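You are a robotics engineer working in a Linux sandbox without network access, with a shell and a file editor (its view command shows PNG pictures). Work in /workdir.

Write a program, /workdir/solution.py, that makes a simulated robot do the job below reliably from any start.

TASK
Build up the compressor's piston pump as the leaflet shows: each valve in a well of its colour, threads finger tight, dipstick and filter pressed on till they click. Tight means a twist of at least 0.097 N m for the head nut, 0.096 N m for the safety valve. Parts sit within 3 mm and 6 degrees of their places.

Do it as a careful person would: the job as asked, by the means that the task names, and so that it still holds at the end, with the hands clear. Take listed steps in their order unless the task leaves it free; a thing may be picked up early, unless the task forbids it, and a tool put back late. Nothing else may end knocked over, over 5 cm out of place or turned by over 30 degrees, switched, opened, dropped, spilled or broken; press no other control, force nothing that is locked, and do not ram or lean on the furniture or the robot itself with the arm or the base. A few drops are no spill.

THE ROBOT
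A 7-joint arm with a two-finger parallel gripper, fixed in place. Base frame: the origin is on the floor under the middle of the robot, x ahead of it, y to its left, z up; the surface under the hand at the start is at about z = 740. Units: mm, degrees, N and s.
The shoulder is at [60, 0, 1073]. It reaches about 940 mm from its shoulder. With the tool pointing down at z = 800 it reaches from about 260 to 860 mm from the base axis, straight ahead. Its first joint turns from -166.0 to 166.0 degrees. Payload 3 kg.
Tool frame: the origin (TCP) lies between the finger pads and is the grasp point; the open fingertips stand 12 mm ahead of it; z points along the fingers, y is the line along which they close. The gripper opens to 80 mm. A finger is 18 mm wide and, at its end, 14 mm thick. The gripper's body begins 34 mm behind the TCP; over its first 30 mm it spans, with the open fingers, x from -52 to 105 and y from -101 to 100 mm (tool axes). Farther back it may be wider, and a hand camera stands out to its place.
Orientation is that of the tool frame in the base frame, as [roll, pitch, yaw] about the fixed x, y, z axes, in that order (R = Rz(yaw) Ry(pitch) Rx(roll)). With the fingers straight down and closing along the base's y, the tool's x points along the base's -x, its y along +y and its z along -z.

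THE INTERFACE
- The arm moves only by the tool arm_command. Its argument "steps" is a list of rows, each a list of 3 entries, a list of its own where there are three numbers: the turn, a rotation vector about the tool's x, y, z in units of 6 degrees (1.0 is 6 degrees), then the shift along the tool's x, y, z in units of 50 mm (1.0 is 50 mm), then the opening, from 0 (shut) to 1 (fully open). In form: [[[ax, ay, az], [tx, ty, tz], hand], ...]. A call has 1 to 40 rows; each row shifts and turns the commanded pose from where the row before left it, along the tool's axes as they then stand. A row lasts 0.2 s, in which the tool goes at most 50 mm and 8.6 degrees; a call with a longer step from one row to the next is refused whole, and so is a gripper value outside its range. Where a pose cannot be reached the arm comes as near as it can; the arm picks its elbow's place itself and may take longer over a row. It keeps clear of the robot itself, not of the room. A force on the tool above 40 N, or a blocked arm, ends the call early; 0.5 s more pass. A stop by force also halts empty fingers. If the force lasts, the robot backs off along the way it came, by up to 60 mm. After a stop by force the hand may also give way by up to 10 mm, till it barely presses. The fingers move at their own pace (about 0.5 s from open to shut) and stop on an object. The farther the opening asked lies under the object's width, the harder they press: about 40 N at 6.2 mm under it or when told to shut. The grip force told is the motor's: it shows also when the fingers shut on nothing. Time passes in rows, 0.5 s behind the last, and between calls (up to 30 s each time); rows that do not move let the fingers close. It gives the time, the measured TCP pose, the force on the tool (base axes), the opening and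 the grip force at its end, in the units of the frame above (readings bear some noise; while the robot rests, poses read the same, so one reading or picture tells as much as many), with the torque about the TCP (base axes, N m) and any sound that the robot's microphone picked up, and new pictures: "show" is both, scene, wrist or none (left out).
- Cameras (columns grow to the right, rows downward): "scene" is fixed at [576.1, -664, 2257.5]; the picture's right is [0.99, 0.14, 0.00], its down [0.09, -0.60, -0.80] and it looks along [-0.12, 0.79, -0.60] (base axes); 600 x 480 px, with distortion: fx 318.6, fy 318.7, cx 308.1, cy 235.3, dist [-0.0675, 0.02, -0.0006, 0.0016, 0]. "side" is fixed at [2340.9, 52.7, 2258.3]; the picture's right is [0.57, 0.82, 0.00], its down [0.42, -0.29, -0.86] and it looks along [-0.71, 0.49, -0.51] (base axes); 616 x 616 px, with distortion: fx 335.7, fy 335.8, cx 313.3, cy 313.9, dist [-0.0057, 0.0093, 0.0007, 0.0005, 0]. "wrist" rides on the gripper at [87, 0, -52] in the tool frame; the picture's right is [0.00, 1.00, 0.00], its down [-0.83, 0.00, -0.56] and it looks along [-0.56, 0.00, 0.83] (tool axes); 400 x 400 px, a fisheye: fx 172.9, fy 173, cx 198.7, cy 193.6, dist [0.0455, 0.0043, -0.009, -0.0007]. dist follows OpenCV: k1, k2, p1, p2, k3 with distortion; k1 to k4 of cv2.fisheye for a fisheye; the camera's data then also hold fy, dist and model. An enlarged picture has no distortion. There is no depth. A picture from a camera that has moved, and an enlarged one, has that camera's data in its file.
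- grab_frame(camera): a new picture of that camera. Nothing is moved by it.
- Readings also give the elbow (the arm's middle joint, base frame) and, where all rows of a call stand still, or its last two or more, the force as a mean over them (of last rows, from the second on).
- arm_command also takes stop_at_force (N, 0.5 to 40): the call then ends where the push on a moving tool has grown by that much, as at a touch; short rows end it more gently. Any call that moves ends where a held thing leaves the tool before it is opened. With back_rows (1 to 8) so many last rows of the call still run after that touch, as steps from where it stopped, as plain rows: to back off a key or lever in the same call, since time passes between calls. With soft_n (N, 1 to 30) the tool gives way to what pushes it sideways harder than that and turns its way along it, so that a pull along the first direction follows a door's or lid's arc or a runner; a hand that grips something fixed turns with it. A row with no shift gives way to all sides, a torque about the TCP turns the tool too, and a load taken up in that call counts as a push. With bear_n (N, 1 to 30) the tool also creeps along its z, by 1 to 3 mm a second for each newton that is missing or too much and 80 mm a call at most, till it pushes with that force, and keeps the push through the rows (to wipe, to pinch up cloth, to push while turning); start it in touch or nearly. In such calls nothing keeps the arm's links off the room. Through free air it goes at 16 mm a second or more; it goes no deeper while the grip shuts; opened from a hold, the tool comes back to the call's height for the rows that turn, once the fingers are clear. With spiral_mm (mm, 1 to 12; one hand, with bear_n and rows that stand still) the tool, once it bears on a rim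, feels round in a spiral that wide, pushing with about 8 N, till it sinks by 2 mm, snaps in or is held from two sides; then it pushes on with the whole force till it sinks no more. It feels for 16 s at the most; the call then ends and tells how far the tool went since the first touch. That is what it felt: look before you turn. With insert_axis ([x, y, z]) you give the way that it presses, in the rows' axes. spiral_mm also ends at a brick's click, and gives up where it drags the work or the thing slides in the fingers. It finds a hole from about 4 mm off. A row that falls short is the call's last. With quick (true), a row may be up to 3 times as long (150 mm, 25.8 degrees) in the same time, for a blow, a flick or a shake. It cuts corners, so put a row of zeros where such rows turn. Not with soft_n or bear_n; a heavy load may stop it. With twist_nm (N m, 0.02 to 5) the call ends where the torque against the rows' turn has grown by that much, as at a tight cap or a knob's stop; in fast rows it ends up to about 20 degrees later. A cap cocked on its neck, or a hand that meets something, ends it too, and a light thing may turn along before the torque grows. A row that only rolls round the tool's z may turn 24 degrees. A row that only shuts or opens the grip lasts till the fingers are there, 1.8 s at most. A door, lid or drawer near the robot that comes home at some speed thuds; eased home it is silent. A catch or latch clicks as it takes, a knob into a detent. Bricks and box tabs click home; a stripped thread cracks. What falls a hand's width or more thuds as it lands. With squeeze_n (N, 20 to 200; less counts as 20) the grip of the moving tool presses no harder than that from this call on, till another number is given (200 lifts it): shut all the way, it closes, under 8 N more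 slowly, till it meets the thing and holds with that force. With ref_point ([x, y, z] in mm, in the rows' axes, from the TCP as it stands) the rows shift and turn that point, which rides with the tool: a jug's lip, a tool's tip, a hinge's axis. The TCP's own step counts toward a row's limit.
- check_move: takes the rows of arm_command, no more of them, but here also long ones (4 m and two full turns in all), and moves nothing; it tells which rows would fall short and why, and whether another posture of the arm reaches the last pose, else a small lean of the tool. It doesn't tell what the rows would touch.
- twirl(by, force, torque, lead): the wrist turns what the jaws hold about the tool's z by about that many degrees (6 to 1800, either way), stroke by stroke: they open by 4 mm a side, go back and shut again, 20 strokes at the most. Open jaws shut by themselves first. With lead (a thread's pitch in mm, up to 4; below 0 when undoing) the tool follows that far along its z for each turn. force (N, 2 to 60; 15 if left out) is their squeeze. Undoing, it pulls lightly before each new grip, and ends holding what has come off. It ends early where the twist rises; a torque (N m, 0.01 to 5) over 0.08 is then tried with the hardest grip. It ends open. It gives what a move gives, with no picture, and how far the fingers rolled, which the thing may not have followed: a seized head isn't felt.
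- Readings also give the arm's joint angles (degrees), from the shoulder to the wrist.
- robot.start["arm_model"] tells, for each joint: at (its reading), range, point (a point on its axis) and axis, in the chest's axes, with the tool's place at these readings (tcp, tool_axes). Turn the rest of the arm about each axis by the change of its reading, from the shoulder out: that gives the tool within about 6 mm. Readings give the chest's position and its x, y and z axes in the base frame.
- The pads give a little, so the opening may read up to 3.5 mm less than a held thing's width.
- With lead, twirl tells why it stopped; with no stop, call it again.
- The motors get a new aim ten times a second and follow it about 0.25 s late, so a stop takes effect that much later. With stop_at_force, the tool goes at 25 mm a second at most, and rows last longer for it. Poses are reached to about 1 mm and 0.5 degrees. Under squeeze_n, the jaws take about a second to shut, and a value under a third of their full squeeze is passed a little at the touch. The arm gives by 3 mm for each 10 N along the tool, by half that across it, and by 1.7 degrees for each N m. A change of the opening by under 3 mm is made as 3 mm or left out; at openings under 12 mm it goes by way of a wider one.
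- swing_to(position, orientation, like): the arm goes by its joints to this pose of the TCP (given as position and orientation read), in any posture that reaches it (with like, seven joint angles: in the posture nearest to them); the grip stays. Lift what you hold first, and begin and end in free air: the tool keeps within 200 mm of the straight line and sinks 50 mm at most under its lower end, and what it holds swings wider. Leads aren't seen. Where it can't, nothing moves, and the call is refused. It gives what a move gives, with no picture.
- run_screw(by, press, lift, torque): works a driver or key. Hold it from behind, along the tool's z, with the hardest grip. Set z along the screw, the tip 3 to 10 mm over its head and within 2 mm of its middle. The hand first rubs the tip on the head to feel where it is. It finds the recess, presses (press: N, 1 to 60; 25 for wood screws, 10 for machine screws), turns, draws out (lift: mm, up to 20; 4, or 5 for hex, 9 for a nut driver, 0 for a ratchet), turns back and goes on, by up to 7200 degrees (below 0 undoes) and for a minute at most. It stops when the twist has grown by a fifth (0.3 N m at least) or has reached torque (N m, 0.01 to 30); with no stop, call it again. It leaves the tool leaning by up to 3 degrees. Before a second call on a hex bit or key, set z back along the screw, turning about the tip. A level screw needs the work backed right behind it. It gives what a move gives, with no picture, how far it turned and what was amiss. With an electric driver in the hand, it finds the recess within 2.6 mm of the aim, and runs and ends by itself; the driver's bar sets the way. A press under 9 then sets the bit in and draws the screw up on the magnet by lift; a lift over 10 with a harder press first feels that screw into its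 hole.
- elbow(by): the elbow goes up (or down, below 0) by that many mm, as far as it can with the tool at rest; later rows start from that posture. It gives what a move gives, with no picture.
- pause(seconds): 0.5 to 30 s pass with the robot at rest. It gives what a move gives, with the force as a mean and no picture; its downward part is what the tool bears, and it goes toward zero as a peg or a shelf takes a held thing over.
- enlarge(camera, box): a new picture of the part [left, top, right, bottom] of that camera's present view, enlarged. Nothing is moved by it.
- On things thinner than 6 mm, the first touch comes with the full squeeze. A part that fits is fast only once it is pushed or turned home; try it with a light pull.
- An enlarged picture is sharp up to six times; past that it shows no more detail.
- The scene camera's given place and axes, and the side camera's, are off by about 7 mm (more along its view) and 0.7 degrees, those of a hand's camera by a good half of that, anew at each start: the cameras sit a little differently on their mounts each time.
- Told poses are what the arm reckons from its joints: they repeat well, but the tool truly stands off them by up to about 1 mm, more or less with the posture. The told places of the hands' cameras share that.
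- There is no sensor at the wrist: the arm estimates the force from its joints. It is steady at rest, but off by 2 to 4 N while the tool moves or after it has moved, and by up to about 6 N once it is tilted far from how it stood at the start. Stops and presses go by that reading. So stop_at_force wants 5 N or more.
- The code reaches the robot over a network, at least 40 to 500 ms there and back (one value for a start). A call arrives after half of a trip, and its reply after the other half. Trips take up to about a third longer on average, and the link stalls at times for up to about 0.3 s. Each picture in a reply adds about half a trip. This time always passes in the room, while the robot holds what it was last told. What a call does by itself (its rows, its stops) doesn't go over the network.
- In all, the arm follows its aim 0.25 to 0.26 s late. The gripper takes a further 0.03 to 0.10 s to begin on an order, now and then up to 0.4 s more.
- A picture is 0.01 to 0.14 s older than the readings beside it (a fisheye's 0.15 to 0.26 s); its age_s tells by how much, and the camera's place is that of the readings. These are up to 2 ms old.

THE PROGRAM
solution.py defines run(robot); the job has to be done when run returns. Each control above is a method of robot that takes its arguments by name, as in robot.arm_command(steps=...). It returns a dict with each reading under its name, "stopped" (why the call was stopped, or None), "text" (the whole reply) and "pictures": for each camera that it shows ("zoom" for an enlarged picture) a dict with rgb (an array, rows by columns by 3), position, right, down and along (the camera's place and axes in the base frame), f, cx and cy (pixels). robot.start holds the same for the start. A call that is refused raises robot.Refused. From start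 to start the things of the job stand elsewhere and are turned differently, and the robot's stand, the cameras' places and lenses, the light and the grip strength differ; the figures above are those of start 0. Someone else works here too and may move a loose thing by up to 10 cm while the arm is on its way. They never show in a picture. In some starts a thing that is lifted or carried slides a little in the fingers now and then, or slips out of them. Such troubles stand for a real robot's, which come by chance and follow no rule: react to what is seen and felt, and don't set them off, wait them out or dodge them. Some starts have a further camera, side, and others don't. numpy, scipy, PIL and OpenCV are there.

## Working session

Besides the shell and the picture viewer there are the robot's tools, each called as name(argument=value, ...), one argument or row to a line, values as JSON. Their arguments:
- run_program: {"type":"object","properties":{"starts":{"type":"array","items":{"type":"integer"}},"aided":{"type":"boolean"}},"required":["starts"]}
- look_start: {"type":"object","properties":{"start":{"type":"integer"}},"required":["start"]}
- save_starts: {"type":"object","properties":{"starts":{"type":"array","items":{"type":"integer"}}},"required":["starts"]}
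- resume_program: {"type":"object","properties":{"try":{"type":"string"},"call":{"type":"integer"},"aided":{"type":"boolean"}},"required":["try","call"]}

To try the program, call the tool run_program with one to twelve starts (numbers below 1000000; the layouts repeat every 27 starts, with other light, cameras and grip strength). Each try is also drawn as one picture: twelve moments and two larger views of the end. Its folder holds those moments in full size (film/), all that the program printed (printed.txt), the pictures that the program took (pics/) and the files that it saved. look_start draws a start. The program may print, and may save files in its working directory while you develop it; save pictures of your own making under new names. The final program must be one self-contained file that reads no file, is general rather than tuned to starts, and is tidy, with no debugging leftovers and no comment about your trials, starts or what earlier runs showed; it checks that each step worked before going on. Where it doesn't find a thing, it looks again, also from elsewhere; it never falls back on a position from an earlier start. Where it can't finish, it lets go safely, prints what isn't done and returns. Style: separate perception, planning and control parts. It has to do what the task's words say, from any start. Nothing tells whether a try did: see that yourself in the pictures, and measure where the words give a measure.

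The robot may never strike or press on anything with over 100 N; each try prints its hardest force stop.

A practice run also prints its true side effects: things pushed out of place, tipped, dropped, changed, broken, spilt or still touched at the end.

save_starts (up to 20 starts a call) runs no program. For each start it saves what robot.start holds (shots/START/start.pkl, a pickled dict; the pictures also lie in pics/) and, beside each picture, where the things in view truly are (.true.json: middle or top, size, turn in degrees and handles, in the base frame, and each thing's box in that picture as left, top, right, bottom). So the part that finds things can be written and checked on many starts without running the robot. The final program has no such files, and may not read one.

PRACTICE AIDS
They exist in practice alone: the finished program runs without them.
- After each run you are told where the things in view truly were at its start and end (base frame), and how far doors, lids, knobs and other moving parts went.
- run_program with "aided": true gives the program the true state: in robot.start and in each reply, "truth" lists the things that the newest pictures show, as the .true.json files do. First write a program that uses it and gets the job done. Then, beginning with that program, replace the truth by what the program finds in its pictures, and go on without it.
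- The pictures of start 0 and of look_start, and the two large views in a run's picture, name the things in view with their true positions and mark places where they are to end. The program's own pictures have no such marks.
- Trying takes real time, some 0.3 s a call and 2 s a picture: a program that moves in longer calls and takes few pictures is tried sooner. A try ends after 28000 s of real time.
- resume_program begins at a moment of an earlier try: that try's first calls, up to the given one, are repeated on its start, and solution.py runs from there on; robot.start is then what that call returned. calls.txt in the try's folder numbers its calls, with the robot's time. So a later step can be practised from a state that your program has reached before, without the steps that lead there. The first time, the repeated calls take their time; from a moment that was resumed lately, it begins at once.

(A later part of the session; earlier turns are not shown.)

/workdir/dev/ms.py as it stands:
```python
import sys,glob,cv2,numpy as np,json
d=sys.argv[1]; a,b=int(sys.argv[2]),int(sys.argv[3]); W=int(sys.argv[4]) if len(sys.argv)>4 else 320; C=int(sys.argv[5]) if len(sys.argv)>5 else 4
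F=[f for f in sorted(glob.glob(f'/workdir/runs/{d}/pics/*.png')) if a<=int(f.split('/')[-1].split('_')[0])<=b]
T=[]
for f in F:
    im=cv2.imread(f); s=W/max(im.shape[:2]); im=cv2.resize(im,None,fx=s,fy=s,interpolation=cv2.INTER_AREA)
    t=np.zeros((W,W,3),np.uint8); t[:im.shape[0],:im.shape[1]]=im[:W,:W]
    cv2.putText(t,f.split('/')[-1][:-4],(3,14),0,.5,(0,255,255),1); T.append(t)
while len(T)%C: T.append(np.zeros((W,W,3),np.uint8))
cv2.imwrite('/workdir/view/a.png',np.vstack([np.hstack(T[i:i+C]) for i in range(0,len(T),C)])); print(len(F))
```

```bash
cd /workdir && cat src/d_spot.py src/d_z_scene.py src/c_q_kinds.py
```

```text
def tones_of(colours):
    """How pink, how warm and how bright colours are, with the camera's soft highlights undone."""
    red, green, blue = np.moveaxis(np.log(0.03 - np.log(1 - np.float32(colours) / 290)), -1, 0)
    return np.stack([(red + blue) / 2 - green, (red - blue) / 2, (red + green + blue) / 3], -1)


def bench_colour(picture):
    colours = picture.smooth[::4, ::4].reshape(-1, 3)
    pinkness = tones_of(colours)[:, 0]
    return np.median(colours[pinkness < np.percentile(pinkness, 10) + 0.06], axis=0)


def power(table):
    return np.einsum("hnc,hnc->h", table, table) / table.shape[1]


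class View:
    """A picture in tones, taken against the bench as it is lit round each place."""

    WEIGHTS = np.float32([2.0, 1.0, 0.4])

    def __init__(self, picture, bench, level):
        self.picture = picture
        size = picture.rgb.shape[1::-1]
        small = cv2.resize(picture.smooth, None, fx=0.25, fy=0.25, interpolation=cv2.INTER_AREA)
        grid = np.mgrid[2:size[1]:4, 2:size[0]:4][::-1].transpose(1, 2, 0)
        clear = ~picture.hand.hides(picture.on_level(grid.reshape(-1, 2), 0), picture.camera.p)
        clear = np.float32(clear.reshape(grid.shape[:2]))
        off = np.abs(tones_of(small) - tones_of(bench))
        is_bench = (clear * (off[..., 0] < 0.1) * (off[..., 1] < 0.3))[..., None]
        share = cv2.GaussianBlur(is_bench, (0, 0), 6)[..., None]
        filling = (cv2.GaussianBlur(small * is_bench, (0, 0), 6) + 0.02 * bench) / (share + 0.02)
        width = 2 * int(min(15 * picture.focal / (picture.camera.p[2] - level), 49)) + 1
        light = cv2.medianBlur(np.uint8(np.where(is_bench, small, filling)), width)
        self.clear = np.float32(cv2.resize(clear, size) > 0.9)
        self.tones = ((tones_of(picture.smooth) - cv2.resize(tones_of(light), size))
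                      * self.WEIGHTS * self.clear[..., None])
        self.bare = self.clear * (np.linalg.norm(self.tones * (1, 1, 0.4), axis=2) < 0.2).astype(np.float32)

    def at(self, image, points):
        """One of this view's images at a table of points; zero where they are out of view."""
        pixels = self.picture.project(points).astype(np.float32)
        return cv2.remap(image, pixels[..., 0], pixels[..., 1], cv2.INTER_LINEAR)

    def likeness(self, look, positions, axes, stride=1):
        """How well a look fits, up to 1, with its frame at each of these positions and axes."""
        wanted = np.float32([PAINTS[paint] for paint in look.paints[::stride]]) * self.WEIGHTS
        points, around = (positions[:, None] + points[::stride] @ axes.transpose(0, 2, 1)
                          for points in (look.points, look.around))
        seen, beside = self.at(self.tones, points), self.at(self.tones, around)
        strength = (wanted ** 2).sum() / len(wanted)
        shared = np.einsum("hnc,nc->h", seen, wanted) / len(wanted)
        clutter = (np.maximum(beside @ unit(wanted[0]), 0) ** 2).mean(1) + 0.1 * power(beside)
        clutter += strength * (1 - self.at(self.clear, around).mean(1))
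        cosine = shared / np.sqrt(strength * (power(seen) + clutter) + 1e-9)
        return cosine * np.interp(shared / strength, (0, 0.5, 1.8, 4), (0, 1, 1, 0))

    def match(self, look, places, level, stride=1):
        """The likeness of a look at each of these places: rows of x, y and yaw."""
        positions = np.c_[places[:, :2], np.full(len(places), level)]
        return self.likeness(look, positions, turn(np.outer(places[:, 2], Z)), stride)

    def spot(self, look, level, count=3, wanted=None, vivid=0.35):
        """Where a look shows at this level: likenesses and poses.

        Its first paint has to show at least this vividly, and the places may be limited by a test.
        """
        rng, tone = np.random.default_rng(0), PAINTS[look.paints[0]] * self.WEIGHTS
        along = self.tones @ unit(tone)
        pixels = np.argwhere((along > vivid * np.linalg.norm(tone))
                             & (along > 0.75 * np.linalg.norm(self.tones, axis=2)))[:, ::-1]
        anchors = self.picture.on_level(pixels, level + look.points[0, 2])
        cell = np.clip(look.size / 15, 1.3, 6)
        anchors = anchors[np.unique(np.round(anchors[:, :2] / cell) @ (1, 1e5), return_index=True)[1]]
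        if wanted:
            anchors = anchors[wanted(anchors)]
        yaws = np.arange(0, look.period if look.period > 60 else 1, np.clip(1200 / look.size, 3, 20))
        anchors = rng.permutation(anchors)[:30000 // len(yaws)]
        places = np.vstack([np.c_[(anchors - turn(yaw * Z) @ look.points[0])[:, :2],
                                  np.full(len(anchors), yaw)] for yaw in yaws])
        if not len(places):
            return []
        rough = self.match(look, places, level, stride=1 + len(look.points) // 20)
        places = places[np.argsort(-rough)[:1000]]
        scores, found = self.match(look, places, level), []
        while len(found) < count and scores.max() > 0.35:
            best = places[np.argmax(scores)]
            scores[np.hypot(*(places - best)[:, :2].T) < max(look.size / 2, 10)] = 0
            for spread in (1.0, 0.5, 0.25):
                steps = rng.normal(0, spread, (120, 3)) * (cell, cell, 500 / look.size * (len(yaws) > 1))
                near = self.match(look, best + steps, level)
                best = best + steps[np.argsort(near)[-8:]].mean(0)
            found.append((near.max(), Pose.level((*best[:2], level), best[2]) @ look.resting))
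        return sorted(found, key=lambda item: -item[0])


def likeness_in(views, look, pose):
    """How well a thing with this pose has this look in these views."""
    frame = pose @ look.resting.inverse()
    return np.mean([view.likeness(look, frame.p[None], frame.R[None])[0] for view in views])


def settle(views, look, pose):
    """The pose near this one, lifted and tilted as need be, in which a look fits all views best."""
    rng, frame = np.random.default_rng(0), pose @ look.resting.inverse()
    spread = np.array([5, 5, 8, 12, 12, 12])
    mean, scatter = np.zeros(6), np.diag(spread ** 2)
    for _ in range(8):
        steps = rng.multivariate_normal(mean, scatter, 300)
        scores = sum(view.likeness(look, frame.p + steps[:, :3], turn(steps[:, 3:]) @ frame.R)
                     for view in views) - 0.01 * ((steps / spread) ** 2).sum(1)
        best = steps[np.argsort(scores)[-30:]]
        mean, scatter = best.mean(0), 1.5 * np.cov(best.T)
    return Pose(frame.p + mean[:3], turn(mean[3:]) @ frame.R) @ look.resting


@dataclass(eq=False)
class Thing(Body):
    kind: Kind

    def measure(self, pictures, reach, yaw, others, tilt=0.0):
        """Fits the thing's edges, on the level unless it may tilt. Returns pose and agreement."""
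        if self.kind.period == ROUND and abs(self.pose.R[2, 2]) > 0.99:
            yaw = 0
        return locate(self, pictures, (reach, reach, tilt / 3, tilt, tilt, yaw), others, Pose(self.middle))

    def check_ends(self, pictures):
        """Turns a nut's pose over if close pictures show that its countersink is at the other end."""
        over, votes = Pose(10 * Z, turn(180 * X)), []
        for picture in pictures if self.kind is NUT_KIND else ():
            pose = refine(Body(NUT_OUTSIDE, self.pose), [picture], (0.5, 0.5, 0.5, 3, 3, 3))[0]
            for end, is_underside in ((pose, True), (pose @ over, False)):
                if unit(end.p - picture.camera.p) @ end.R[:, 2] > 0.55:
                    pixels = picture.project(end @ np.array([circle(4.7, 0), circle(5.4, 0)]))
                    inner, outer = np.log(sample(picture.smooth, pixels) + 20)
                    votes.append(is_underside != (np.median(np.abs(inner - outer).mean(1)) > 0.13))
        is_wrong = sum(votes) > len(votes) / 2
        if is_wrong:
            self.pose = self.pose @ over
        return is_wrong


def make_out(kind, looks, views, level, near, scene):
    """How well a further thing of this kind fits these views near a point, and the thing as it fits best.

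    In one view it is taken to rest at the level; in several it may also lean, or lie higher.
    """
    pictures, rated = [view.picture for view in views], []

    def rate(look, guess, tilt):
        thing, spin = Thing(kind.shape, guess, kind), 30 if look.period == 60 else max(5, 300 / look.size)
        thing.pose, agreement = thing.measure(pictures, 3, spin, scene.bodies(), tilt)
        is_possible = thing.middle[2] > level - 4.5 and not scene.rules_out(thing)
        return is_possible * agreement * likeness_in(views, look, thing.pose) * (0.9 if tilt else 1), thing, look

    for look in looks:
        def is_open(points):
            return ((apart(points, near) < look.size / 2 + 20)
                    & ~scene.covers(points + 3 * Z, pictures[0].camera.p))
        yaws = range(0, 360, 45 if look.size < 25 else 180) if look.period == 360 else [0]
        for _, seen in views[0].spot(look, level, 1, is_open):
            frame = seen @ look.resting.inverse()
            guesses = [frame @ Pose.level((0, 0, 0), yaw) @ look.resting for yaw in yaws]
            resting = [rate(look, guess, 0) for guess in guesses]
            rated += resting
            if len(views) > 1:
                best = sorted(zip(resting, guesses), key=lambda pair: -pair[0][0])[:2]
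                rated += [rate(look, settle(views, look, guess), 6) for _, guess in best]
    for _ in range(2 if rated and len(views) > 1 else 0):
        _, thing, look = max(rated, key=lambda entry: entry[0])
        rated.append(rate(look, thing.pose, 12))
    return max(rated, key=lambda entry: entry[0], default=(0.0, None))[:2]


def make_out_tumbled(kind, pictures, near, scene):
    """Like make_out, but by its edges alone, for a round thing that may lie any way up."""
    rated, middle = [], (kind.shape.low + kind.shape.high) / 2
    for tilt in (0, 20, 75, 100, 125, 155, 180):
        for azimuth in np.linspace(0, 360, 1 + int(10 * np.sin(np.radians(tilt))), endpoint=False):
            thing = Thing(kind.shape, Pose(near, turn(tilt * heading(azimuth))) @ Pose(-middle), kind)
            thing.pose, agreement = thing.measure(pictures, 3, 0, scene.bodies(), 14)
            rated.append((0.0 if scene.rules_out(thing) else agreement - 0.2, thing))
    return max(rated, key=lambda pair: pair[0])


def block_under(valve, view, level):
    """The drilled block in which a safety valve stands, turned as a view shows it."""
    places = dots([valve.pose.p[0]], [valve.pose.p[1]], 0) + np.outer(range(0, 360, 6), Z)
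    scores, rated = view.match(BLOCK_LOOK, places, level), []
    for place in places[np.argsort(-scores)[:8]]:
        guess = Body(BLOCK, Pose.level((*place[:2], level), place[2]))
        pose, agreement = refine(guess, [view.picture], (2, 2, 0, 0, 0, 3), [valve])
        rated.append((agreement * likeness_in([view], BLOCK_LOOK, pose), pose))
    return Body(BLOCK, max(rated, key=lambda pair: pair[0])[1])


class Scene:
    """What is known to be where. Its maps have the robot in their middle."""

    CELL, SIZE = 2.5, 1000

    def __init__(self):
        self.level = 740.0  # the bench's top
        self.colour = None  # the bench's colour
        self.bench = np.zeros((self.SIZE, self.SIZE), np.uint8)  # where the bench has been seen
        self.pump = None
        self.fixtures = [Body(Shape([post(115, 0, 1200)]), Pose(SHOULDER * (1, 1, 0)))]
        self.loose, self.fitted = [], []
        self.strayed = set()  # the kinds of which a thing has fallen or been moved

    def bodies(self, without=None):
        return [body for body in self.fixtures + self.loose + self.fitted if body is not without]

    def of_kind(self, kind):
        return [thing for thing in self.loose if thing.kind is kind]

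    def lacks(self, kind):
        return sum(thing.kind is kind for thing in self.loose + self.fitted) < kind.count

    def covers(self, points, eye, without=None):
        """Tells for each point whether a known body stands there, or between it and the eye."""
        return np.any([body.hides(points, eye) for body in self.bodies(without)], axis=0)

    def knows(self, thing, eye):
        """Whether a known thing of the same kind is in line with this one, as seen from the eye."""
        ray = unit(eye - thing.middle)
        return any(other.kind is thing.kind and np.linalg.norm(np.cross(other.middle - thing.middle, ray)) < 9
                   for other in self.loose + self.fitted)

    def rules_out(self, thing):
        """Whether a thing would be within the pump's body or its valve plate, or is a known one."""
        middle = np.r_[thing.middle[:2], max(thing.middle[2], self.level + 3)]
        return (middle[2] < self.pump.pose.p[2] and self.pump.distance(middle[None])[0] < 0
                or any(part.distance(middle[None])[0] < -0.7 for part in self.fitted if part.kind is PLATE_KIND)
                or self.knows(thing, middle + Z))

    def displaced_by(self, thing):
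        return [other for other in self.loose if thing.distance(other.middle[None])[0] < 0]

    def add(self, thing):
        """Takes in a thing, in place of any that were mere spots on it or that it has knocked away."""
        for other in self.displaced_by(thing):
            self.loose.remove(other)
            if thing.kind in self.strayed:
                self.strayed.add(other.kind)
        self.loose.append(thing)
        if thing.kind in GASKET_KINDS and thing.pose.tilt < 3 and abs(thing.bottom - self.level - 14) < 3:
            self.fixtures.append(Body(GASKET_REST, thing.pose))

    def forget(self, thing):
        self.loose.remove(thing)
        self.strayed.add(thing.kind)

    def replace(self, shape, *bodies):
        """Puts these fixtures in place of those that have this shape."""
        self.fixtures = [body for body in self.fixtures if body.shape is not shape] + list(bodies)

    def room(self, points, enough, without=None):
        """The least distance from any body to any of these points, up to what is enough."""
        low, high = points.min(0) - enough, points.max(0) + enough
        return min((body.room(points, enough) for body in self.bodies(without)
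                    if np.linalg.norm(body.pose.p - np.clip(body.pose.p, low, high)) < body.shape.radius),
                   default=enough)

    def cells(self, points):
        return points[:, :2] / self.CELL + self.SIZE / 2

    def map_bench(self, view):
        pixels = view.picture.centre + dots((-90, 90), (-90, 90), 0)[:, :2]
        cells = self.cells(view.picture.on_level(pixels, self.level))
        warp = cv2.getPerspectiveTransform(np.float32(pixels), np.float32(cells))
        bare = cv2.erode(np.uint8(view.bare), np.ones((5, 5)))
        self.bench |= cv2.warpPerspective(bare, warp, self.bench.shape, flags=cv2.INTER_NEAREST)


class Relief:
    """Maps of a scene: how high things stand, each made wider by a margin, and the free bench."""

    def __init__(self, scene, without, margin=0.0):
        self.scene, self.heights = scene, np.full(scene.bench.shape, scene.level, np.float32)
        outlines = [body.pose @ solid.skin(8 if solid.is_round else np.inf)
                    for body in scene.bodies(without) for solid in body.shape.solids]
        for points in sorted(outlines, key=lambda points: points[:, 2].max()):
            hull = cv2.convexHull(np.int32(np.round(scene.cells(points))))
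            cv2.fillConvexPoly(self.heights, hull, points[:, 2].max())
        is_empty = self.heights < scene.level + 0.5
        bench = cv2.morphologyEx(scene.bench | ~is_empty, cv2.MORPH_CLOSE, np.ones((35, 35)))
        self.inland, self.free = (cv2.distanceTransform(area, cv2.DIST_L2, 3) * scene.CELL
                                  for area in (bench, bench * is_empty))
        width = 2 * round(margin / scene.CELL) + 1
        self.heights = cv2.dilate(self.heights, cv2.getStructuringElement(cv2.MORPH_ELLIPSE, (width, width)))

    def read(self, table, points):
        columns, rows = np.int32(np.clip(np.round(self.scene.cells(points)), 0, self.scene.SIZE - 1)).T
        return table[rows, columns]

    def room(self, points):
        """How far the bare bench extends round each point."""
        return self.read(self.free, points)

    def risk(self, points):
        """A measure of how likely a part that falls at each point is to hit something or to leave the bench."""
        return (np.clip(1 - self.room(points) / 70, 0, 1)
                + np.clip(1 - self.read(self.inland, points) / 230, 0, 1))

    def depth(self, points):
        """How far these points have to be lifted till all are clear."""
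        return np.max(self.read(self.heights, points) - points[:, 2])


# ======================================================================================
# Kinds: the colours by which things are told from the bench and from each other
# ======================================================================================

# A paint's tone is how much pinker, warmer and brighter than the bench it looks, in logarithms.
PAINTS = {"shade": (0.0, 0.07, -0.5), "mint": (-0.09, -0.08, 0.7), "copper": (0.16, 0.58, 0.4),
          "wood": (0.19, 0.3, 0.1), "brass": (0.0, 0.55, 0.25), "yellow": (-0.2, 0.7, 0.5),
          "straw": (0.0, 0.3, 0.5), "blue": (0.28, -0.4, 0.2), "red": (0.63, 0.45, 0.08),
          "light": (0.21, 0.03, 0.95), "grey": (0.21, 0.03, 0.35), "dusky": (0.21, 0.02, -0.1),
          "dark": (0.21, 0.04, -1.0), "bore": (0.03, 0.4, -0.9)}
ROUND = 0.0  # the period of a thing that is the same after any turn


def dots(xs, ys, z):
    return np.array([(x, y, z) for x in xs for y in ys], float)


def circle(radius, z):
    return np.array([radius * heading(angle) + z * Z for angle in range(0, 360, 30)])


class Look:
    """How a thing looks in one posture, in a level frame on what bears it.

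    Its coats are paints, each with the points that have it; the first tells most. The points
    around it show the bench. It looks the same after a turn by period.
    """

    def __init__(self, resting, period, coats, around):
        self.resting, self.period, self.around = resting, period, around
        self.points = np.vstack([points for _, points in coats])
        self.paints = [paint for paint, points in coats for _ in points]
        self.size = np.ptp(self.points[:, :2], axis=0).max()


def look_from_above(shape, coats, resting, period):
    """The look of a shape with these coats: a paint all over, and then paints within solids."""
    body = Body(shape, resting)
    corners = resting @ shape.skin(3)
    low, high = corners.min(0), corners.max(0)
    spacing, gap = min(10, np.sqrt(np.prod((high - low)[:2]) / 90)), 3 + min(high[2] - low[2], 30) / 3
    counts = np.ceil((np.maximum(-low, high)[:2] + gap) / spacing) + 1
    points = dots(*[np.arange(-count, count + 1) * spacing for count in counts], high[2] + 1)
    for _ in range(40):
        points[:, 2] = np.maximum(points[:, 2] - body.distance(points), low[2] - 5)
    hit = body.distance(points) < 0.2
    apart = np.linalg.norm(points[:, None, :2] - corners[:, :2], axis=2).min(1)
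    around = points[~hit & (apart > gap) & (apart < gap + spacing)] * (1, 1, 0) + min(high[2] / 2, 15) * Z
    for azimuth in range(0, 360, 90):
        hit &= ~body.hides(points, 1000 * Z + 350 * heading(azimuth))
    paints = np.where(hit, coats[0], None)
    for paint, solid in coats[1:]:
        paints[hit & (solid.distance(resting.inverse() @ points) < 0.3)] = paint

    def inmost_first(has_it):
        depths = np.linalg.norm(points[has_it, None, :2] - points[~has_it, :2], axis=2).min(1)
        return points[has_it][np.argsort(-depths)]
    order = sorted(dict.fromkeys(paints[hit]), key=lambda paint: -np.sum(paints == paint)
                   * np.linalg.norm(np.multiply(PAINTS[paint], (2, 1, 0.2))) ** 2)
    return Look(resting, period, [(paint, inmost_first(paints == paint)) for paint in order], around)


@dataclass(eq=False)
class Kind:
    """A sort of thing. It has its first look at the start, and any of them after a fall."""
    name: str
    shape: Shape
    looks: list
    count: int = 1
    period: float = 360.0  # it is the same after this turn about its axis
    lies: bool = False  # it cannot be stood on the bench
    brink: float = 180.0  # let go at a greater tilt than this, it falls on its back


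def painted(name, shape, coats, tilts=(0,), count=1, period=ROUND, first=(), **traits):
    """A kind whose looks follow from its coats, one for each tilt at which it comes to rest."""
    looks = list(first)
    for tilt in tilts:
        axes = turn(tilt * (X if period == 360 else Y)) @ turn(30 * Z if period == 60 else 0 * Z)
        skin = Pose(axes=axes) @ shape.skin(3)
        resting = Pose(-np.r_[(skin.min(0) + skin.max(0))[:2] / 2, skin[:, 2].min()], axes)
        looks.append(look_from_above(shape, coats, resting, 360 if tilt % 180 else period))
    return Kind(name, shape, looks, count, period, **traits)


def gasket_kind(name, shape, paint, openings):
    coats = [paint, *STUD_HOLES, *[("shade", opening) for opening in openings]]
    on_its_rest = look_from_above(shape, coats, Pose(14 * Z), 360)
    return painted(name, shape, coats, period=360, first=[on_its_rest])


def leaflet_look(side):
    """One lower corner of the leaflet."""
    along, rise = side * np.arange(204, 0, -25), np.array([(0, 0.53 * z, z) for z in (10, 30, 50)])
    return Look(Pose(), 360, [("grey", dots(along, [3], 6)), ("grey", rise + side * 205 * X)],
                np.vstack([dots(along, [-9], 0), *[rise + side * x * X for x in (222, 232, 242)]]))


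STUD_HOLES = [("shade", post(4, -1, 27, x, y)) for x, y in STUDS]
PUMP_KIND = Kind("pump", PUMP, [look_from_above(PUMP, [
    "grey", ("dark", block(140, 68, -47, -7)), ("red", block(224, 90, -100, -47.5)),
    ("dark", block(34, 62, -100, -40, x=-92)), ("dark", post(5.9, -60, -50, OIL_HOLE[0])),
    ("light", block(134, 58, -2, 50))], Pose(DECK_HEIGHT * Z), 360)])
LEAFLET_KIND = Kind("leaflet", LEAFLET, [leaflet_look(1), leaflet_look(-1)])
BLOCK_LOOK = look_from_above(BLOCK, ["wood"], Pose(), 360)
COPPER_KIND = gasket_kind("copper gasket", COPPER_GASKET, "copper", [post(17.7, -1, 3, x) for x in (-20, 20)])
MINT_KIND = gasket_kind("head gasket", HEAD_GASKET, "mint", [block(67, 22, -1, 3, y=y) for y in (-12.7, 12.7)])
GASKET_KINDS = [COPPER_KIND, MINT_KIND]
PLATE_KIND = painted("valve plate", VALVE_PLATE, [
    "light", *STUD_HOLES, *[("blue" if y > 0 else "red", mark) for x, y in WELLS
                            for mark in (post(11, 4, 11, x, y), block(10, 12, 9, 11, 1.9 * x, y))]],
    (0, 180), period=360)
HEAD_KIND = painted("cylinder head", HEAD, [
    "light", *STUD_HOLES, ("bore", post(5, 30, 60, BOSS)), ("bore", post(4, 30, 60, SPIGOT))],
    (0, 90, -90, 127, -127), period=360)
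VALVE_KINDS = {colour: painted(f"{colour} valve", VALVE, [
    "light", (colour, post(9, 6.3, 14)), ("light", post(2.5, 13, 14))], (0, 101, 180), count=2)
    for colour in ("blue", "red")}
NUT_KIND = painted("head nut", NUT, ["brass", ("bore", post(3.6, -1, 11))], (0, 90, 180), count=4, period=60)
SAFETY_KIND = painted("safety valve", SAFETY_VALVE, ["brass", ("red", post(4, 38.4, 45))], (0, 90), period=60, first=[
    Look(Pose(31 * Z), ROUND, [("brass", np.outer(range(66, 44, -2), Z)), ("brass", circle(6, 50)),
                               ("red", circle(1.5, 74)), ("wood", circle(18, 40))], circle(55, 30))], lies=True)
DIPSTICK_KIND = painted("dipstick", DIPSTICK, ["yellow", ("light", post(3, -40, -11.5))], (95, 0), lies=True)
BASE_KIND = painted("filter base", FILTER_BASE, ["dark"], (0, 180))
ELEMENT_KIND = painted("filter element", ELEMENT, [
    "light", ("straw", post(19, 2, 20)), ("bore", post(10.3, -1, 23))], (0, 90))
COVER_KIND = painted("filter cover", COVER, [
    "dark", ("dusky", post(26, 26, 29)), ("light", post(16, 27, 29)), ("dusky", post(11.8, 27, 29))],
    (0, 90, 180), brink=89)
BENCH_KINDS = [LEAFLET_KIND, COPPER_KIND, MINT_KIND, PLATE_KIND, HEAD_KIND, SAFETY_KIND, COVER_KIND,
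               BASE_KIND, ELEMENT_KIND, DIPSTICK_KIND, *VALVE_KINDS.values(), NUT_KIND]
```

```bash
cd /workdir && python dev/ms.py 059_start236 657 700 400 5; cat runs/059_start236/printed.txt; cat dev/lib.py | head -60
```

```text
21
The blue valve: the fingers did not get it.
The blue valve: it slipped out of the fingers.
The blue valve: it cannot be made out between the fingers.
The blue valve: it cannot be made out between the fingers.
The blue valve: it slipped out of the fingers.
The head nut: it slipped out of the fingers.
The head nut: it slipped out of the fingers.
Stopped: no head nut was found.
Not done: head nut, safety valve, filter base, filter element, filter cover
"offline helpers: the program's code plus old logs as Pictures"
import sys,glob,pickle
sys.path.insert(0,'/workdir/dev')
import tools
from tools import loadrun,mont,R_of
import numpy as np
np.set_printoptions(precision=2,suppress=True,linewidth=200)
tag=lambda *a,**k:None
for f in sorted(glob.glob('/workdir/src/*.py')): exec(compile(open(f).read(),f,'exec'))
_th=np.arctan2(.5626,.8267)
NOM=Pose([86.45,0,-52.7],np.array([[0,1,0],[-np.cos(_th),0,-np.sin(_th)],[-np.sin(_th),0,np.cos(_th)]]).T)
def told(p):
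    R=np.array([p['right'],p['down'],p['along']]).T; u,_,v=np.linalg.svd(R); return Pose(p['position'],u@v)
def old(p,mount=NOM,opening=None,nom=NOM):
    q=Picture(p,told(p)@nom.inverse(),mount,p.get('opening',80) if opening is None else opening); q.tag=p.get('tag'); return q
def show(pic,bodies=(),k=2,others=(),col=(255,0,255)):
    im=cv2.resize(pic.rgb,None,fx=k,fy=k,interpolation=cv2.INTER_CUBIC)
    for b in bodies:
        s=Sight(pic,b,[o for o in list(bodies)+list(others) if o is not b])
        for u,v in pic.project(b.pose@s.edges[:,:3]):
            cv2.circle(im,(int(round((u+.5)*k-.5)),int(round((v+.5)*k-.5))),1,col,-1)
    return im
def rect(pic,pose,w,h,res):
    xs=(np.arange(int(w/res))+.5)*res-w/2; ys=h/2-(np.arange(int(h/res))+.5)*res
    a,b=np.meshgrid(xs,ys); uv=pic.project(pose@np.stack([a,b,0*a],-1)).astype(np.float32)
    return cv2.remap(pic.rgb,uv[...,0],uv[...,1],cv2.INTER_CUBIC)
def fitshape(build,x0,pose,pics,spread=(9,9,0,0,0,0),others=(),fixed=(),reaches=(1.5,1,.7,.5,.5,.4),sag=.4):
    "build(**params)->Shape; fits params, pose and a small shift of each picture"
    names=[k for k in x0 if k not in fixed]; x={k:v+(0 if k in fixed else .00137*(i+1)**1.3) for i,(k,v) in enumerate(x0.items())}; free=np.flatnonzero(spread)
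    sags=np.zeros((len(pics),3)); nf=len(free); nn=len(names)
    for reach in reaches:
        sh=build(**x); J=[];E=[]
        for n,p in enumerate(pics):
            ps=pose.shifted(sags[n])
            eye=ps.inverse()@p.camera.p; all_=sh.edges_from(eye); mask=p.shows(ps@all_[:,:3],[Body(sh,ps),*others])
            S=Sight(p,Body(sh,ps),others); pl=p.camera.inverse()@ps
            if len(S.edges)<5: continue
            S.search(pl,reach); e=S.errors(pl); cols=np.zeros((len(e),nf+nn+sags.size))
            for c,i in enumerate(free): cols[:,c]=(S.errors(pl.nudged(np.eye(6)[i]*1e-3))-e)/1e-3
            for i in range(3): cols[:,nf+nn+3*n+i]=(S.errors(p.camera.inverse()@ps.shifted(np.eye(3)[i]*1e-3))-e)/1e-3
            for c,k in enumerate(names):
                for h in(1e-5,-1e-5):
                    ed=build(**{**x,k:x[k]+h}).edges_from(eye)
                    if len(ed)==len(mask): break
                S.edges=ed[mask]; cols[:,nf+c]=(S.errors(pl)-e)/h
            J.append(cols); E.append(e)
        J=np.vstack(J);E=np.concatenate(E); d=np.zeros(J.shape[1])
        pr=np.r_[np.full(nf+nn,.5),np.full(sags.size,9/sag**2)]; cur=np.r_[np.zeros(nf+nn),sags.ravel()]
        for _ in range(8):
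            w=1/(1+((E+J@d)/max(.6,reach))**2); H=(J.T*w)@J+np.diag(pr); d=-np.linalg.solve(H,(J.T*w)@E+pr*cur)
        st=np.zeros(6); st[free]=d[:nf]; pose=pose.nudged(st); sags+=d[nf+nn:].reshape(-1,3)
        for k,v in zip(names,d[nf:]): x[k]+=v
    sd=np.sqrt(np.diag(np.linalg.inv(H)))[nf:]
    print('pose',pose.p,round(pose.yaw,2),'med',round(float(np.median(abs(E))),2),'sag',abs(sags).max(0),'\n   ',' '.join(f'{k}={x[k]:.2f}({s:.2f})' for k,s in zip(names,sd)))
    return build(**x),[pose.shifted(s) for s in sags]
def runpics(d,mount=None):
    "the run's enlarged pictures as Pictures, with tags"
    log=loadrun(rundir(d)); out=[]
    for n,e in enumerate(log):
        if 'pic' in e:
```

View /workdir/view/a.png

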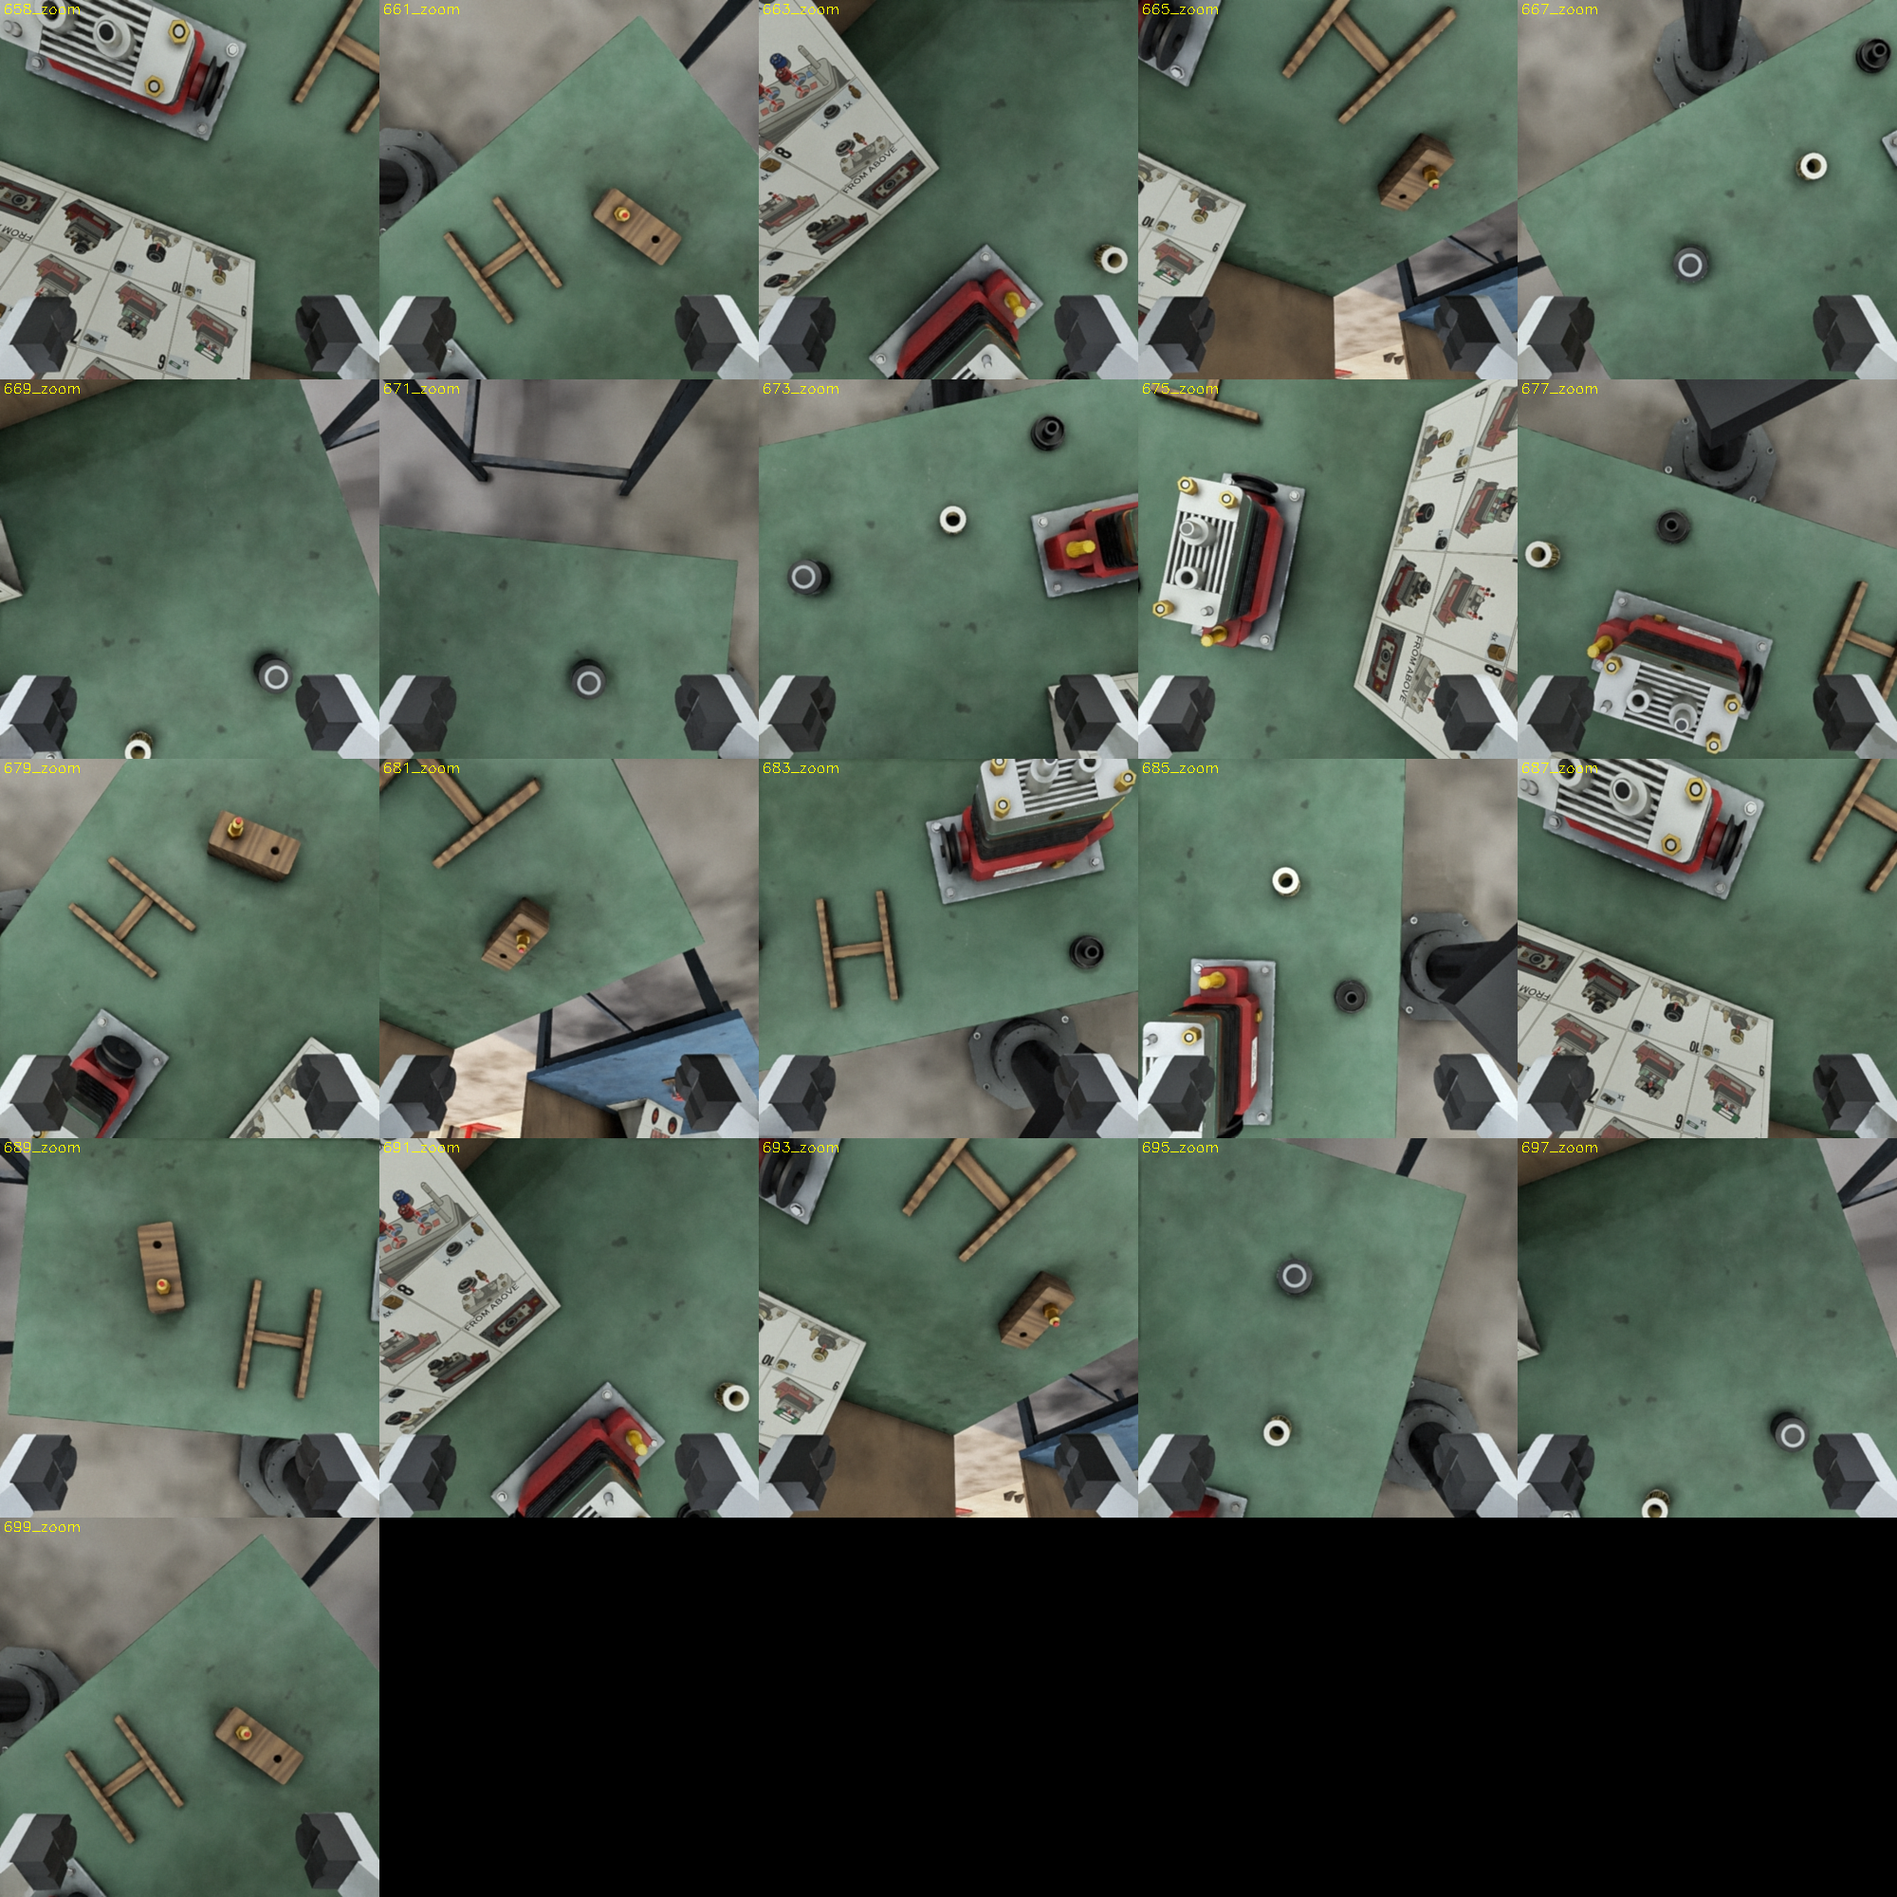

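```bash
cd /workdir && cat src/f_control.py && sed -n 60,110p dev/wrapper.py && python dev/ms.py 059_start236 560 620 400 4
```

```text
# ======================================================================================
# Control
# ======================================================================================

ROLL = 23.0  # the most that the hand rolls about its fingers in one row
FELL_SHORT = "it fell short"


class Trouble(Exception):
    """A step did not go as planned."""


class Lost(Trouble):
    """A part is not where it was thought to be."""


class Missing(Lost):
    """The hand came for a part in vain."""


class Unfinished(Exception):
    """The job cannot be taken any further."""


class OutOfReach(Trouble):
    """The arm cannot get to a pose."""


def rows_through(start, poses, opening, step=40.0, degrees=8.0):
    """The rows of arm_command that take the tool straight from one pose to the next."""
    rows = []
    for goal in poses:
        rotation = turn_vector(start.R.T @ goal.R)
        count = max(1, int(np.ceil(max(np.linalg.norm(goal.p - start.p) / step,
                                       np.linalg.norm(rotation) / degrees))))
        for k in range(count):
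            shift = (start.R @ turn(rotation * k / count)).T @ (goal.p - start.p) / count
            rows.append([(rotation / count / 6).tolist(), (shift / 50).tolist(),
                         float(opening / FULL_OPENING)])
        start = goal
    return rows


class Arm:
    """Moves the tool and the fingers, and keeps the latest readings."""

    def __init__(self, robot):
        self.robot, self.kinematics = robot, Kinematics(robot.start)
        self.sounds = ""
        self.read(robot.start)
        self.aim = self.pose
        self.opening_aim = FULL_OPENING

    def read(self, reply):
        self.reply = reply
        axes = Rotation.from_euler("xyz", reply["orientation"], degrees=True).as_matrix()
        self.pose = Pose(reply["position"], axes)
        self.opening = reply["opening"]
        self.force = np.array(reply["ft_force"])
        self.sounds += str(reply.get("heard") or "")

    def call(self, control, **arguments):
        """Runs a control that moves the arm. Returns why it was stopped, or None."""
        try:
            self.read(control(**arguments))
        except self.robot.Refused as refusal:
            self.aim = self.pose
            raise OutOfReach(f"a move was refused: {refusal}") from None
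        stopped = self.reply["stopped"] or (FELL_SHORT if "out of reach" in self.reply["text"] else None)
        if stopped:
            self.aim = self.pose
            if "left the tool" in stopped:
                raise Lost("it slipped out of the fingers")
        return stopped

    def send(self, rows, **options):
        for first in range(0, len(rows), 40):
            stopped = self.call(self.robot.arm_command, steps=rows[first:first + 40], show="none", **options)
            if stopped:
                return stopped
        return None

    def follow(self, poses, step=40.0, degrees=8.0, rest=0, **options):
        """Goes through these poses. Returns why it was stopped, or None."""
        start, self.aim = self.aim, poses[-1]
        poses = [*poses] + [poses[-1]] * rest
        return self.send(rows_through(start, poses, self.opening_aim, step, degrees), **options)

    def move(self, *poses, **options):
        """Goes through these poses in free air."""
        stopped = self.follow(poses, rest=2, **options)
        miss, twist = np.linalg.norm(self.pose.p - self.aim.p), self.pose.angle_to(self.aim)
        if miss > 2.5 or twist > 1.5:
            self.aim = self.pose
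        if stopped or miss > 12 or twist > 5:
            raise Trouble(f"the arm did not get through: {stopped or FELL_SHORT}")

    def can_follow(self, poses):
        """Whether the robot finds all of these poses in reach, one after the other."""
        poses = poses[::-(1 + len(poses) // 40)][::-1]
        rows = rows_through(self.aim, poses, self.opening_aim, np.inf, np.inf)
        return "fall short" not in self.robot.check_move(steps=rows)["text"]

    def ascent(self, tool):
        return self.kinematics.ascent(tool, self.kinematics.posture(tool)) or self.kinematics.ascent(tool)

    def rise(self):
        """Goes up to where the arm may swing."""
        if self.pose.p[2] < ALOFT - 20:
            way = self.ascent(self.aim) or [self.aim.shifted((ALOFT - self.aim.p[2]) * Z)]
            self.follow(way[:2], rest=2)
            self.aim = self.pose
        if self.pose.p[2] < ALOFT - 70:
            raise Trouble("the arm did not get up")

    def swing_to(self, goal, angles):
        axes = goal.R @ turn((0.01, 0.01, 0))  # roll and yaw are not defined at a pitch of just 90
        orientation = Rotation.from_matrix(axes).as_euler("xyz", degrees=True)
        stopped = self.call(self.robot.swing_to, position=goal.p.tolist(),
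                            orientation=orientation.tolist(), like=angles.tolist())
        self.aim = self.pose
        if stopped:
            raise Trouble(f"the arm did not get through: {stopped}")

    def travel(self, goal, **options):
        """Goes up, across and down again, and arrives with the elbow up."""
        way = self.ascent(goal)
        if way is None:
            raise OutOfReach("a pose is out of reach")
        clear, above, angles = way
        self.rise()
        try:
            self.swing_to(above, angles)
        except OutOfReach:
            for angle in np.linspace(bearing(self.pose.p - SHOULDER), angles[0], 4):
                via = polar_pose(angle, 520, ALOFT + 50, EASY_TWIST)
                self.swing_to(via, self.kinematics.posture(via))
            self.swing_to(above, angles)
        if np.linalg.norm(goal.p - above.p) > 1:
            self.move(clear, goal, **options)

    def lag(self, pose):
        """What has to be added to an aim for the tool to be there, if it now has this pose."""
        return np.r_[self.aim.p - pose.p, turn_vector(self.aim.R @ pose.R.T)]

    def set_opening(self, width, squeeze=200):
        self.opening_aim = min(width, FULL_OPENING)
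        self.follow([self.aim], rest=2, squeeze_n=squeeze)

    def stroke(self, end, angle, opening):
        """Shuts the fingers, rolls by an angle to a pose, opens them and rolls back."""
        start, self.aim, self.opening_aim = self.aim, Pose(end.p, self.aim.R), opening
        halfway = end @ Pose.level((0, 0, 0), -angle / 2)
        rows = rows_through(start, [start, halfway, end, end], 0, degrees=ROLL)
        rows += rows_through(end, [end, halfway, self.aim, self.aim], opening, degrees=ROLL)
        stopped = self.send(rows)
        if stopped:
            raise Trouble(f"a stroke did not get through: {stopped}")

    @property
    def has_heard_a_click(self):
        return "snap" in self.sounds or "click" in self.sounds

    def holds(self, width):
        return self.opening_aim == 0 and abs(self.opening - width + 0.5) < 4


def offset(pose, lag):
    return Pose(pose.p + lag[:3], turn(lag[3:]) @ pose.R)


class Eye:
    """Takes pictures with the hand camera."""

    def __init__(self, robot, arm):
        self.robot, self.arm = robot, arm
        self.lens = robot.start["pictures"]["wrist"]
        self.told_mounts = [arm.pose.inverse() @ self.told_pose(self.lens)]
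        self.mount = self.told_mounts[0]

    @staticmethod
    def told_pose(data):
        axes = np.array([data["right"], data["down"], data["along"]]).T
        return Pose(data["position"], Rotation.from_matrix(axes).as_matrix())

    def look(self, points, margin=6.0):
        """An enlarged picture of these points, with a margin in pixels of the plain picture."""
        rays = (self.arm.pose @ self.mount).inverse() @ np.atleast_2d(points)
        angle = np.arctan2(np.linalg.norm(rays[:, :2], axis=1), rays[:, 2])
        angle = angle * (1 + sum(k * angle ** (2 * n + 2) for n, k in enumerate(self.lens["dist"])))
        centre = np.array([self.lens["cx"], self.lens["cy"]])
        pixels = np.clip(self.lens["f"] * angle[:, None] * unit(rays[:, :2]), -140, 140) + centre
        half = np.clip(np.ptp(pixels, axis=0).max() / 2 + margin, 28, 110)
        middle = np.clip((pixels.min(0) + pixels.max(0)) / 2, centre - 150 + half, centre + 150 - half)
        return self.zoom(np.r_[middle - half, middle + half])

    def zoom(self, box):
        data = self.robot.enlarge(camera="wrist", box=[float(b) for b in box])["pictures"]["zoom"]
        told = self.told_pose(data)
        if len(self.told_mounts) < 12:
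            self.told_mounts.append(self.arm.pose.inverse() @ told)
        axes = Rotation.from_matrix([mount.R for mount in self.told_mounts]).mean().as_matrix()
        told_mount = Pose(np.mean([mount.p for mount in self.told_mounts], axis=0), axes)
        opening = self.arm.opening if self.arm.opening < FULL_OPENING - 1 else FULL_OPENING - 0.1
        return Picture(data, told @ told_mount.inverse(), self.mount, opening)
_tag1=tag
def tag(_t,**kw):
    _tag1(_t,**kw)
    if _t=='confirm': diag('  seen' if kw['fit']>Scout.SURE else '  doubt',kw['kind'],'%.2f %.2f'%(kw['wide'],kw['fit']),kw['at'].round())
_wrap(Scout,'take_in',lambda s,r,t,fit,thing,view:thing and thing.kind in s.scene.strayed and diag('  stray',thing.kind.name,'%.2f'%fit,thing.middle.round(1),'tilt %.0f'%thing.pose.tilt,_truth(thing)))
def _truth(thing):
    T=[t for t in getattr(TAP,'last_truth',None) or [] if t['name'].split()[-1]==thing.kind.name.split()[-1]]
    t=min(T,key=lambda t:np.linalg.norm(t['centre']-thing.middle),default=None); return t and ('true',t['centre'],t['tilt'])
_wrap(Scout,'search',lambda s,r,t,*a,**k:(diag('searched; lacks',[k.name for k in BENCH_KINDS if s.scene.lacks(k)],'cpu %.0f'%t),_tag0('scene',things=[(o.kind.name,o.pose.p,o.pose.R) for o in s.scene.loose]+[('block2',o.pose.p,o.pose.R) for o in s.scene.fixtures if o.shape is BLOCK],pump=(s.scene.pump.pose.p,s.scene.pump.pose.R),bench=np.packbits(s.scene.bench))))
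def _lean(g): return round(float(Pose(axes=g.pose.R@fingers_down(0).T).tilt))
def _g(g): return 'lean %d'%_lean(g),g.pose.p,'w %d roll %d skew %d rake %d floor %.1f'%(g.width,g.roll,g.skew,g.rake,g.floor)
_wrap(Planner,'nudging',lambda s,r,t,part:diag('NUDGE',r and ('top' if r.bears else 'side',(r.tool.p-part.middle).round(),round(180-r.tool.tilt),r.shift.round()),'cpu %.0f'%t))
_wrap(Hand,'nudge',lambda s,r,t,*a:diag('    dragged',[(np.round(e['reply']['ft_force']).tolist(),(e['reply']['stopped'] or '')[:60]) for e in TAP.log[-4:-1] if 'reply' in e]))
_wrap(Job,'choose',lambda s,r,t,parts,step,seat:r[1] and diag(step.kind.name.upper(),'direct' if r[1].target else 'MOVE','r %.0f'%radius_of(r[0].pose.p),*_g(r[1].grasp),'cpu %.0f'%t))
_wrap(Hand,'take',lambda s,r,t,part,plan,sq:diag('    took ag %.2f'%_LAST[1],'off',(plan.source.inverse()@part.pose).p.round(1),'op',s.arm.opening))
_wrap(Hand,'look_at_held',lambda s,r,t,reach:(diag('      held',_p6(s.grasp.pose@s.held),'%.2f'%_LAST[1],'lag',s.arm.lag(r)[:3].round(1),'F',s.arm.force.round(),(s.arm.reply['stopped'] or '')[:12])))
_wrap(Hand,'insert',lambda s,r,t,step,target,*a:diag('    in at',_p6(target.inverse()@s.arm.pose@s.held)))
_wrap(Hand,'screw',lambda s,r,t,*a:diag('    screwed'))
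_wrap(Hand,'set_down',lambda s,r,t,target:diag('    set down',target.p.round(),'tilt %.0f'%target.tilt))
_wrap(Job,'run',lambda s,r,t,*a:diag('DONE'))
_wrap(Job,'fit',lambda *a:None)
_wrap(Job,'lose',lambda s,r,t:diag('   lost at',s.missed[1].round(),'pump frame',(s.scene.pump.pose.inverse()@s.missed[1]).round()))
_wrap(Planner,'moving',lambda s,r,t,part,*a:diag('moving',part.kind.name,'r %.0f'%radius_of(part.pose.p),*(_g(r.grasp) if r else [None]),'cpu %.0f'%t))
_wrap(Planner,'carrying',lambda s,r,t,start,goal,*a:diag('    way',r and (len(r),[int(p.p[2]-740) for p in r[::3]]),'cpu %.1f'%t))
_wrap(Hand,'carry',lambda s,r,t,*a:diag('    carried; q',s.arm.reply['joint angles']))
def _blk(s,r,t,thing,view):
    if thing.kind is SAFETY_KIND:
        b=[o for o in s.scene.fixtures if o.shape is BLOCK]; T=[t for t in getattr(TAP,'last_truth',None) or [] if t['name']=='drilled block']
        b and diag('  block',b[0].middle.round(),round(b[0].pose.yaw),T and (T[0]['centre'],T[0]['yaw']))
_wrap(Scout,'accept',_blk)
_wrap(Thing,'check_ends',lambda s,r,t,*a:r and diag('   turned over ->',round(s.pose.tilt),_truth(s)))
10
```

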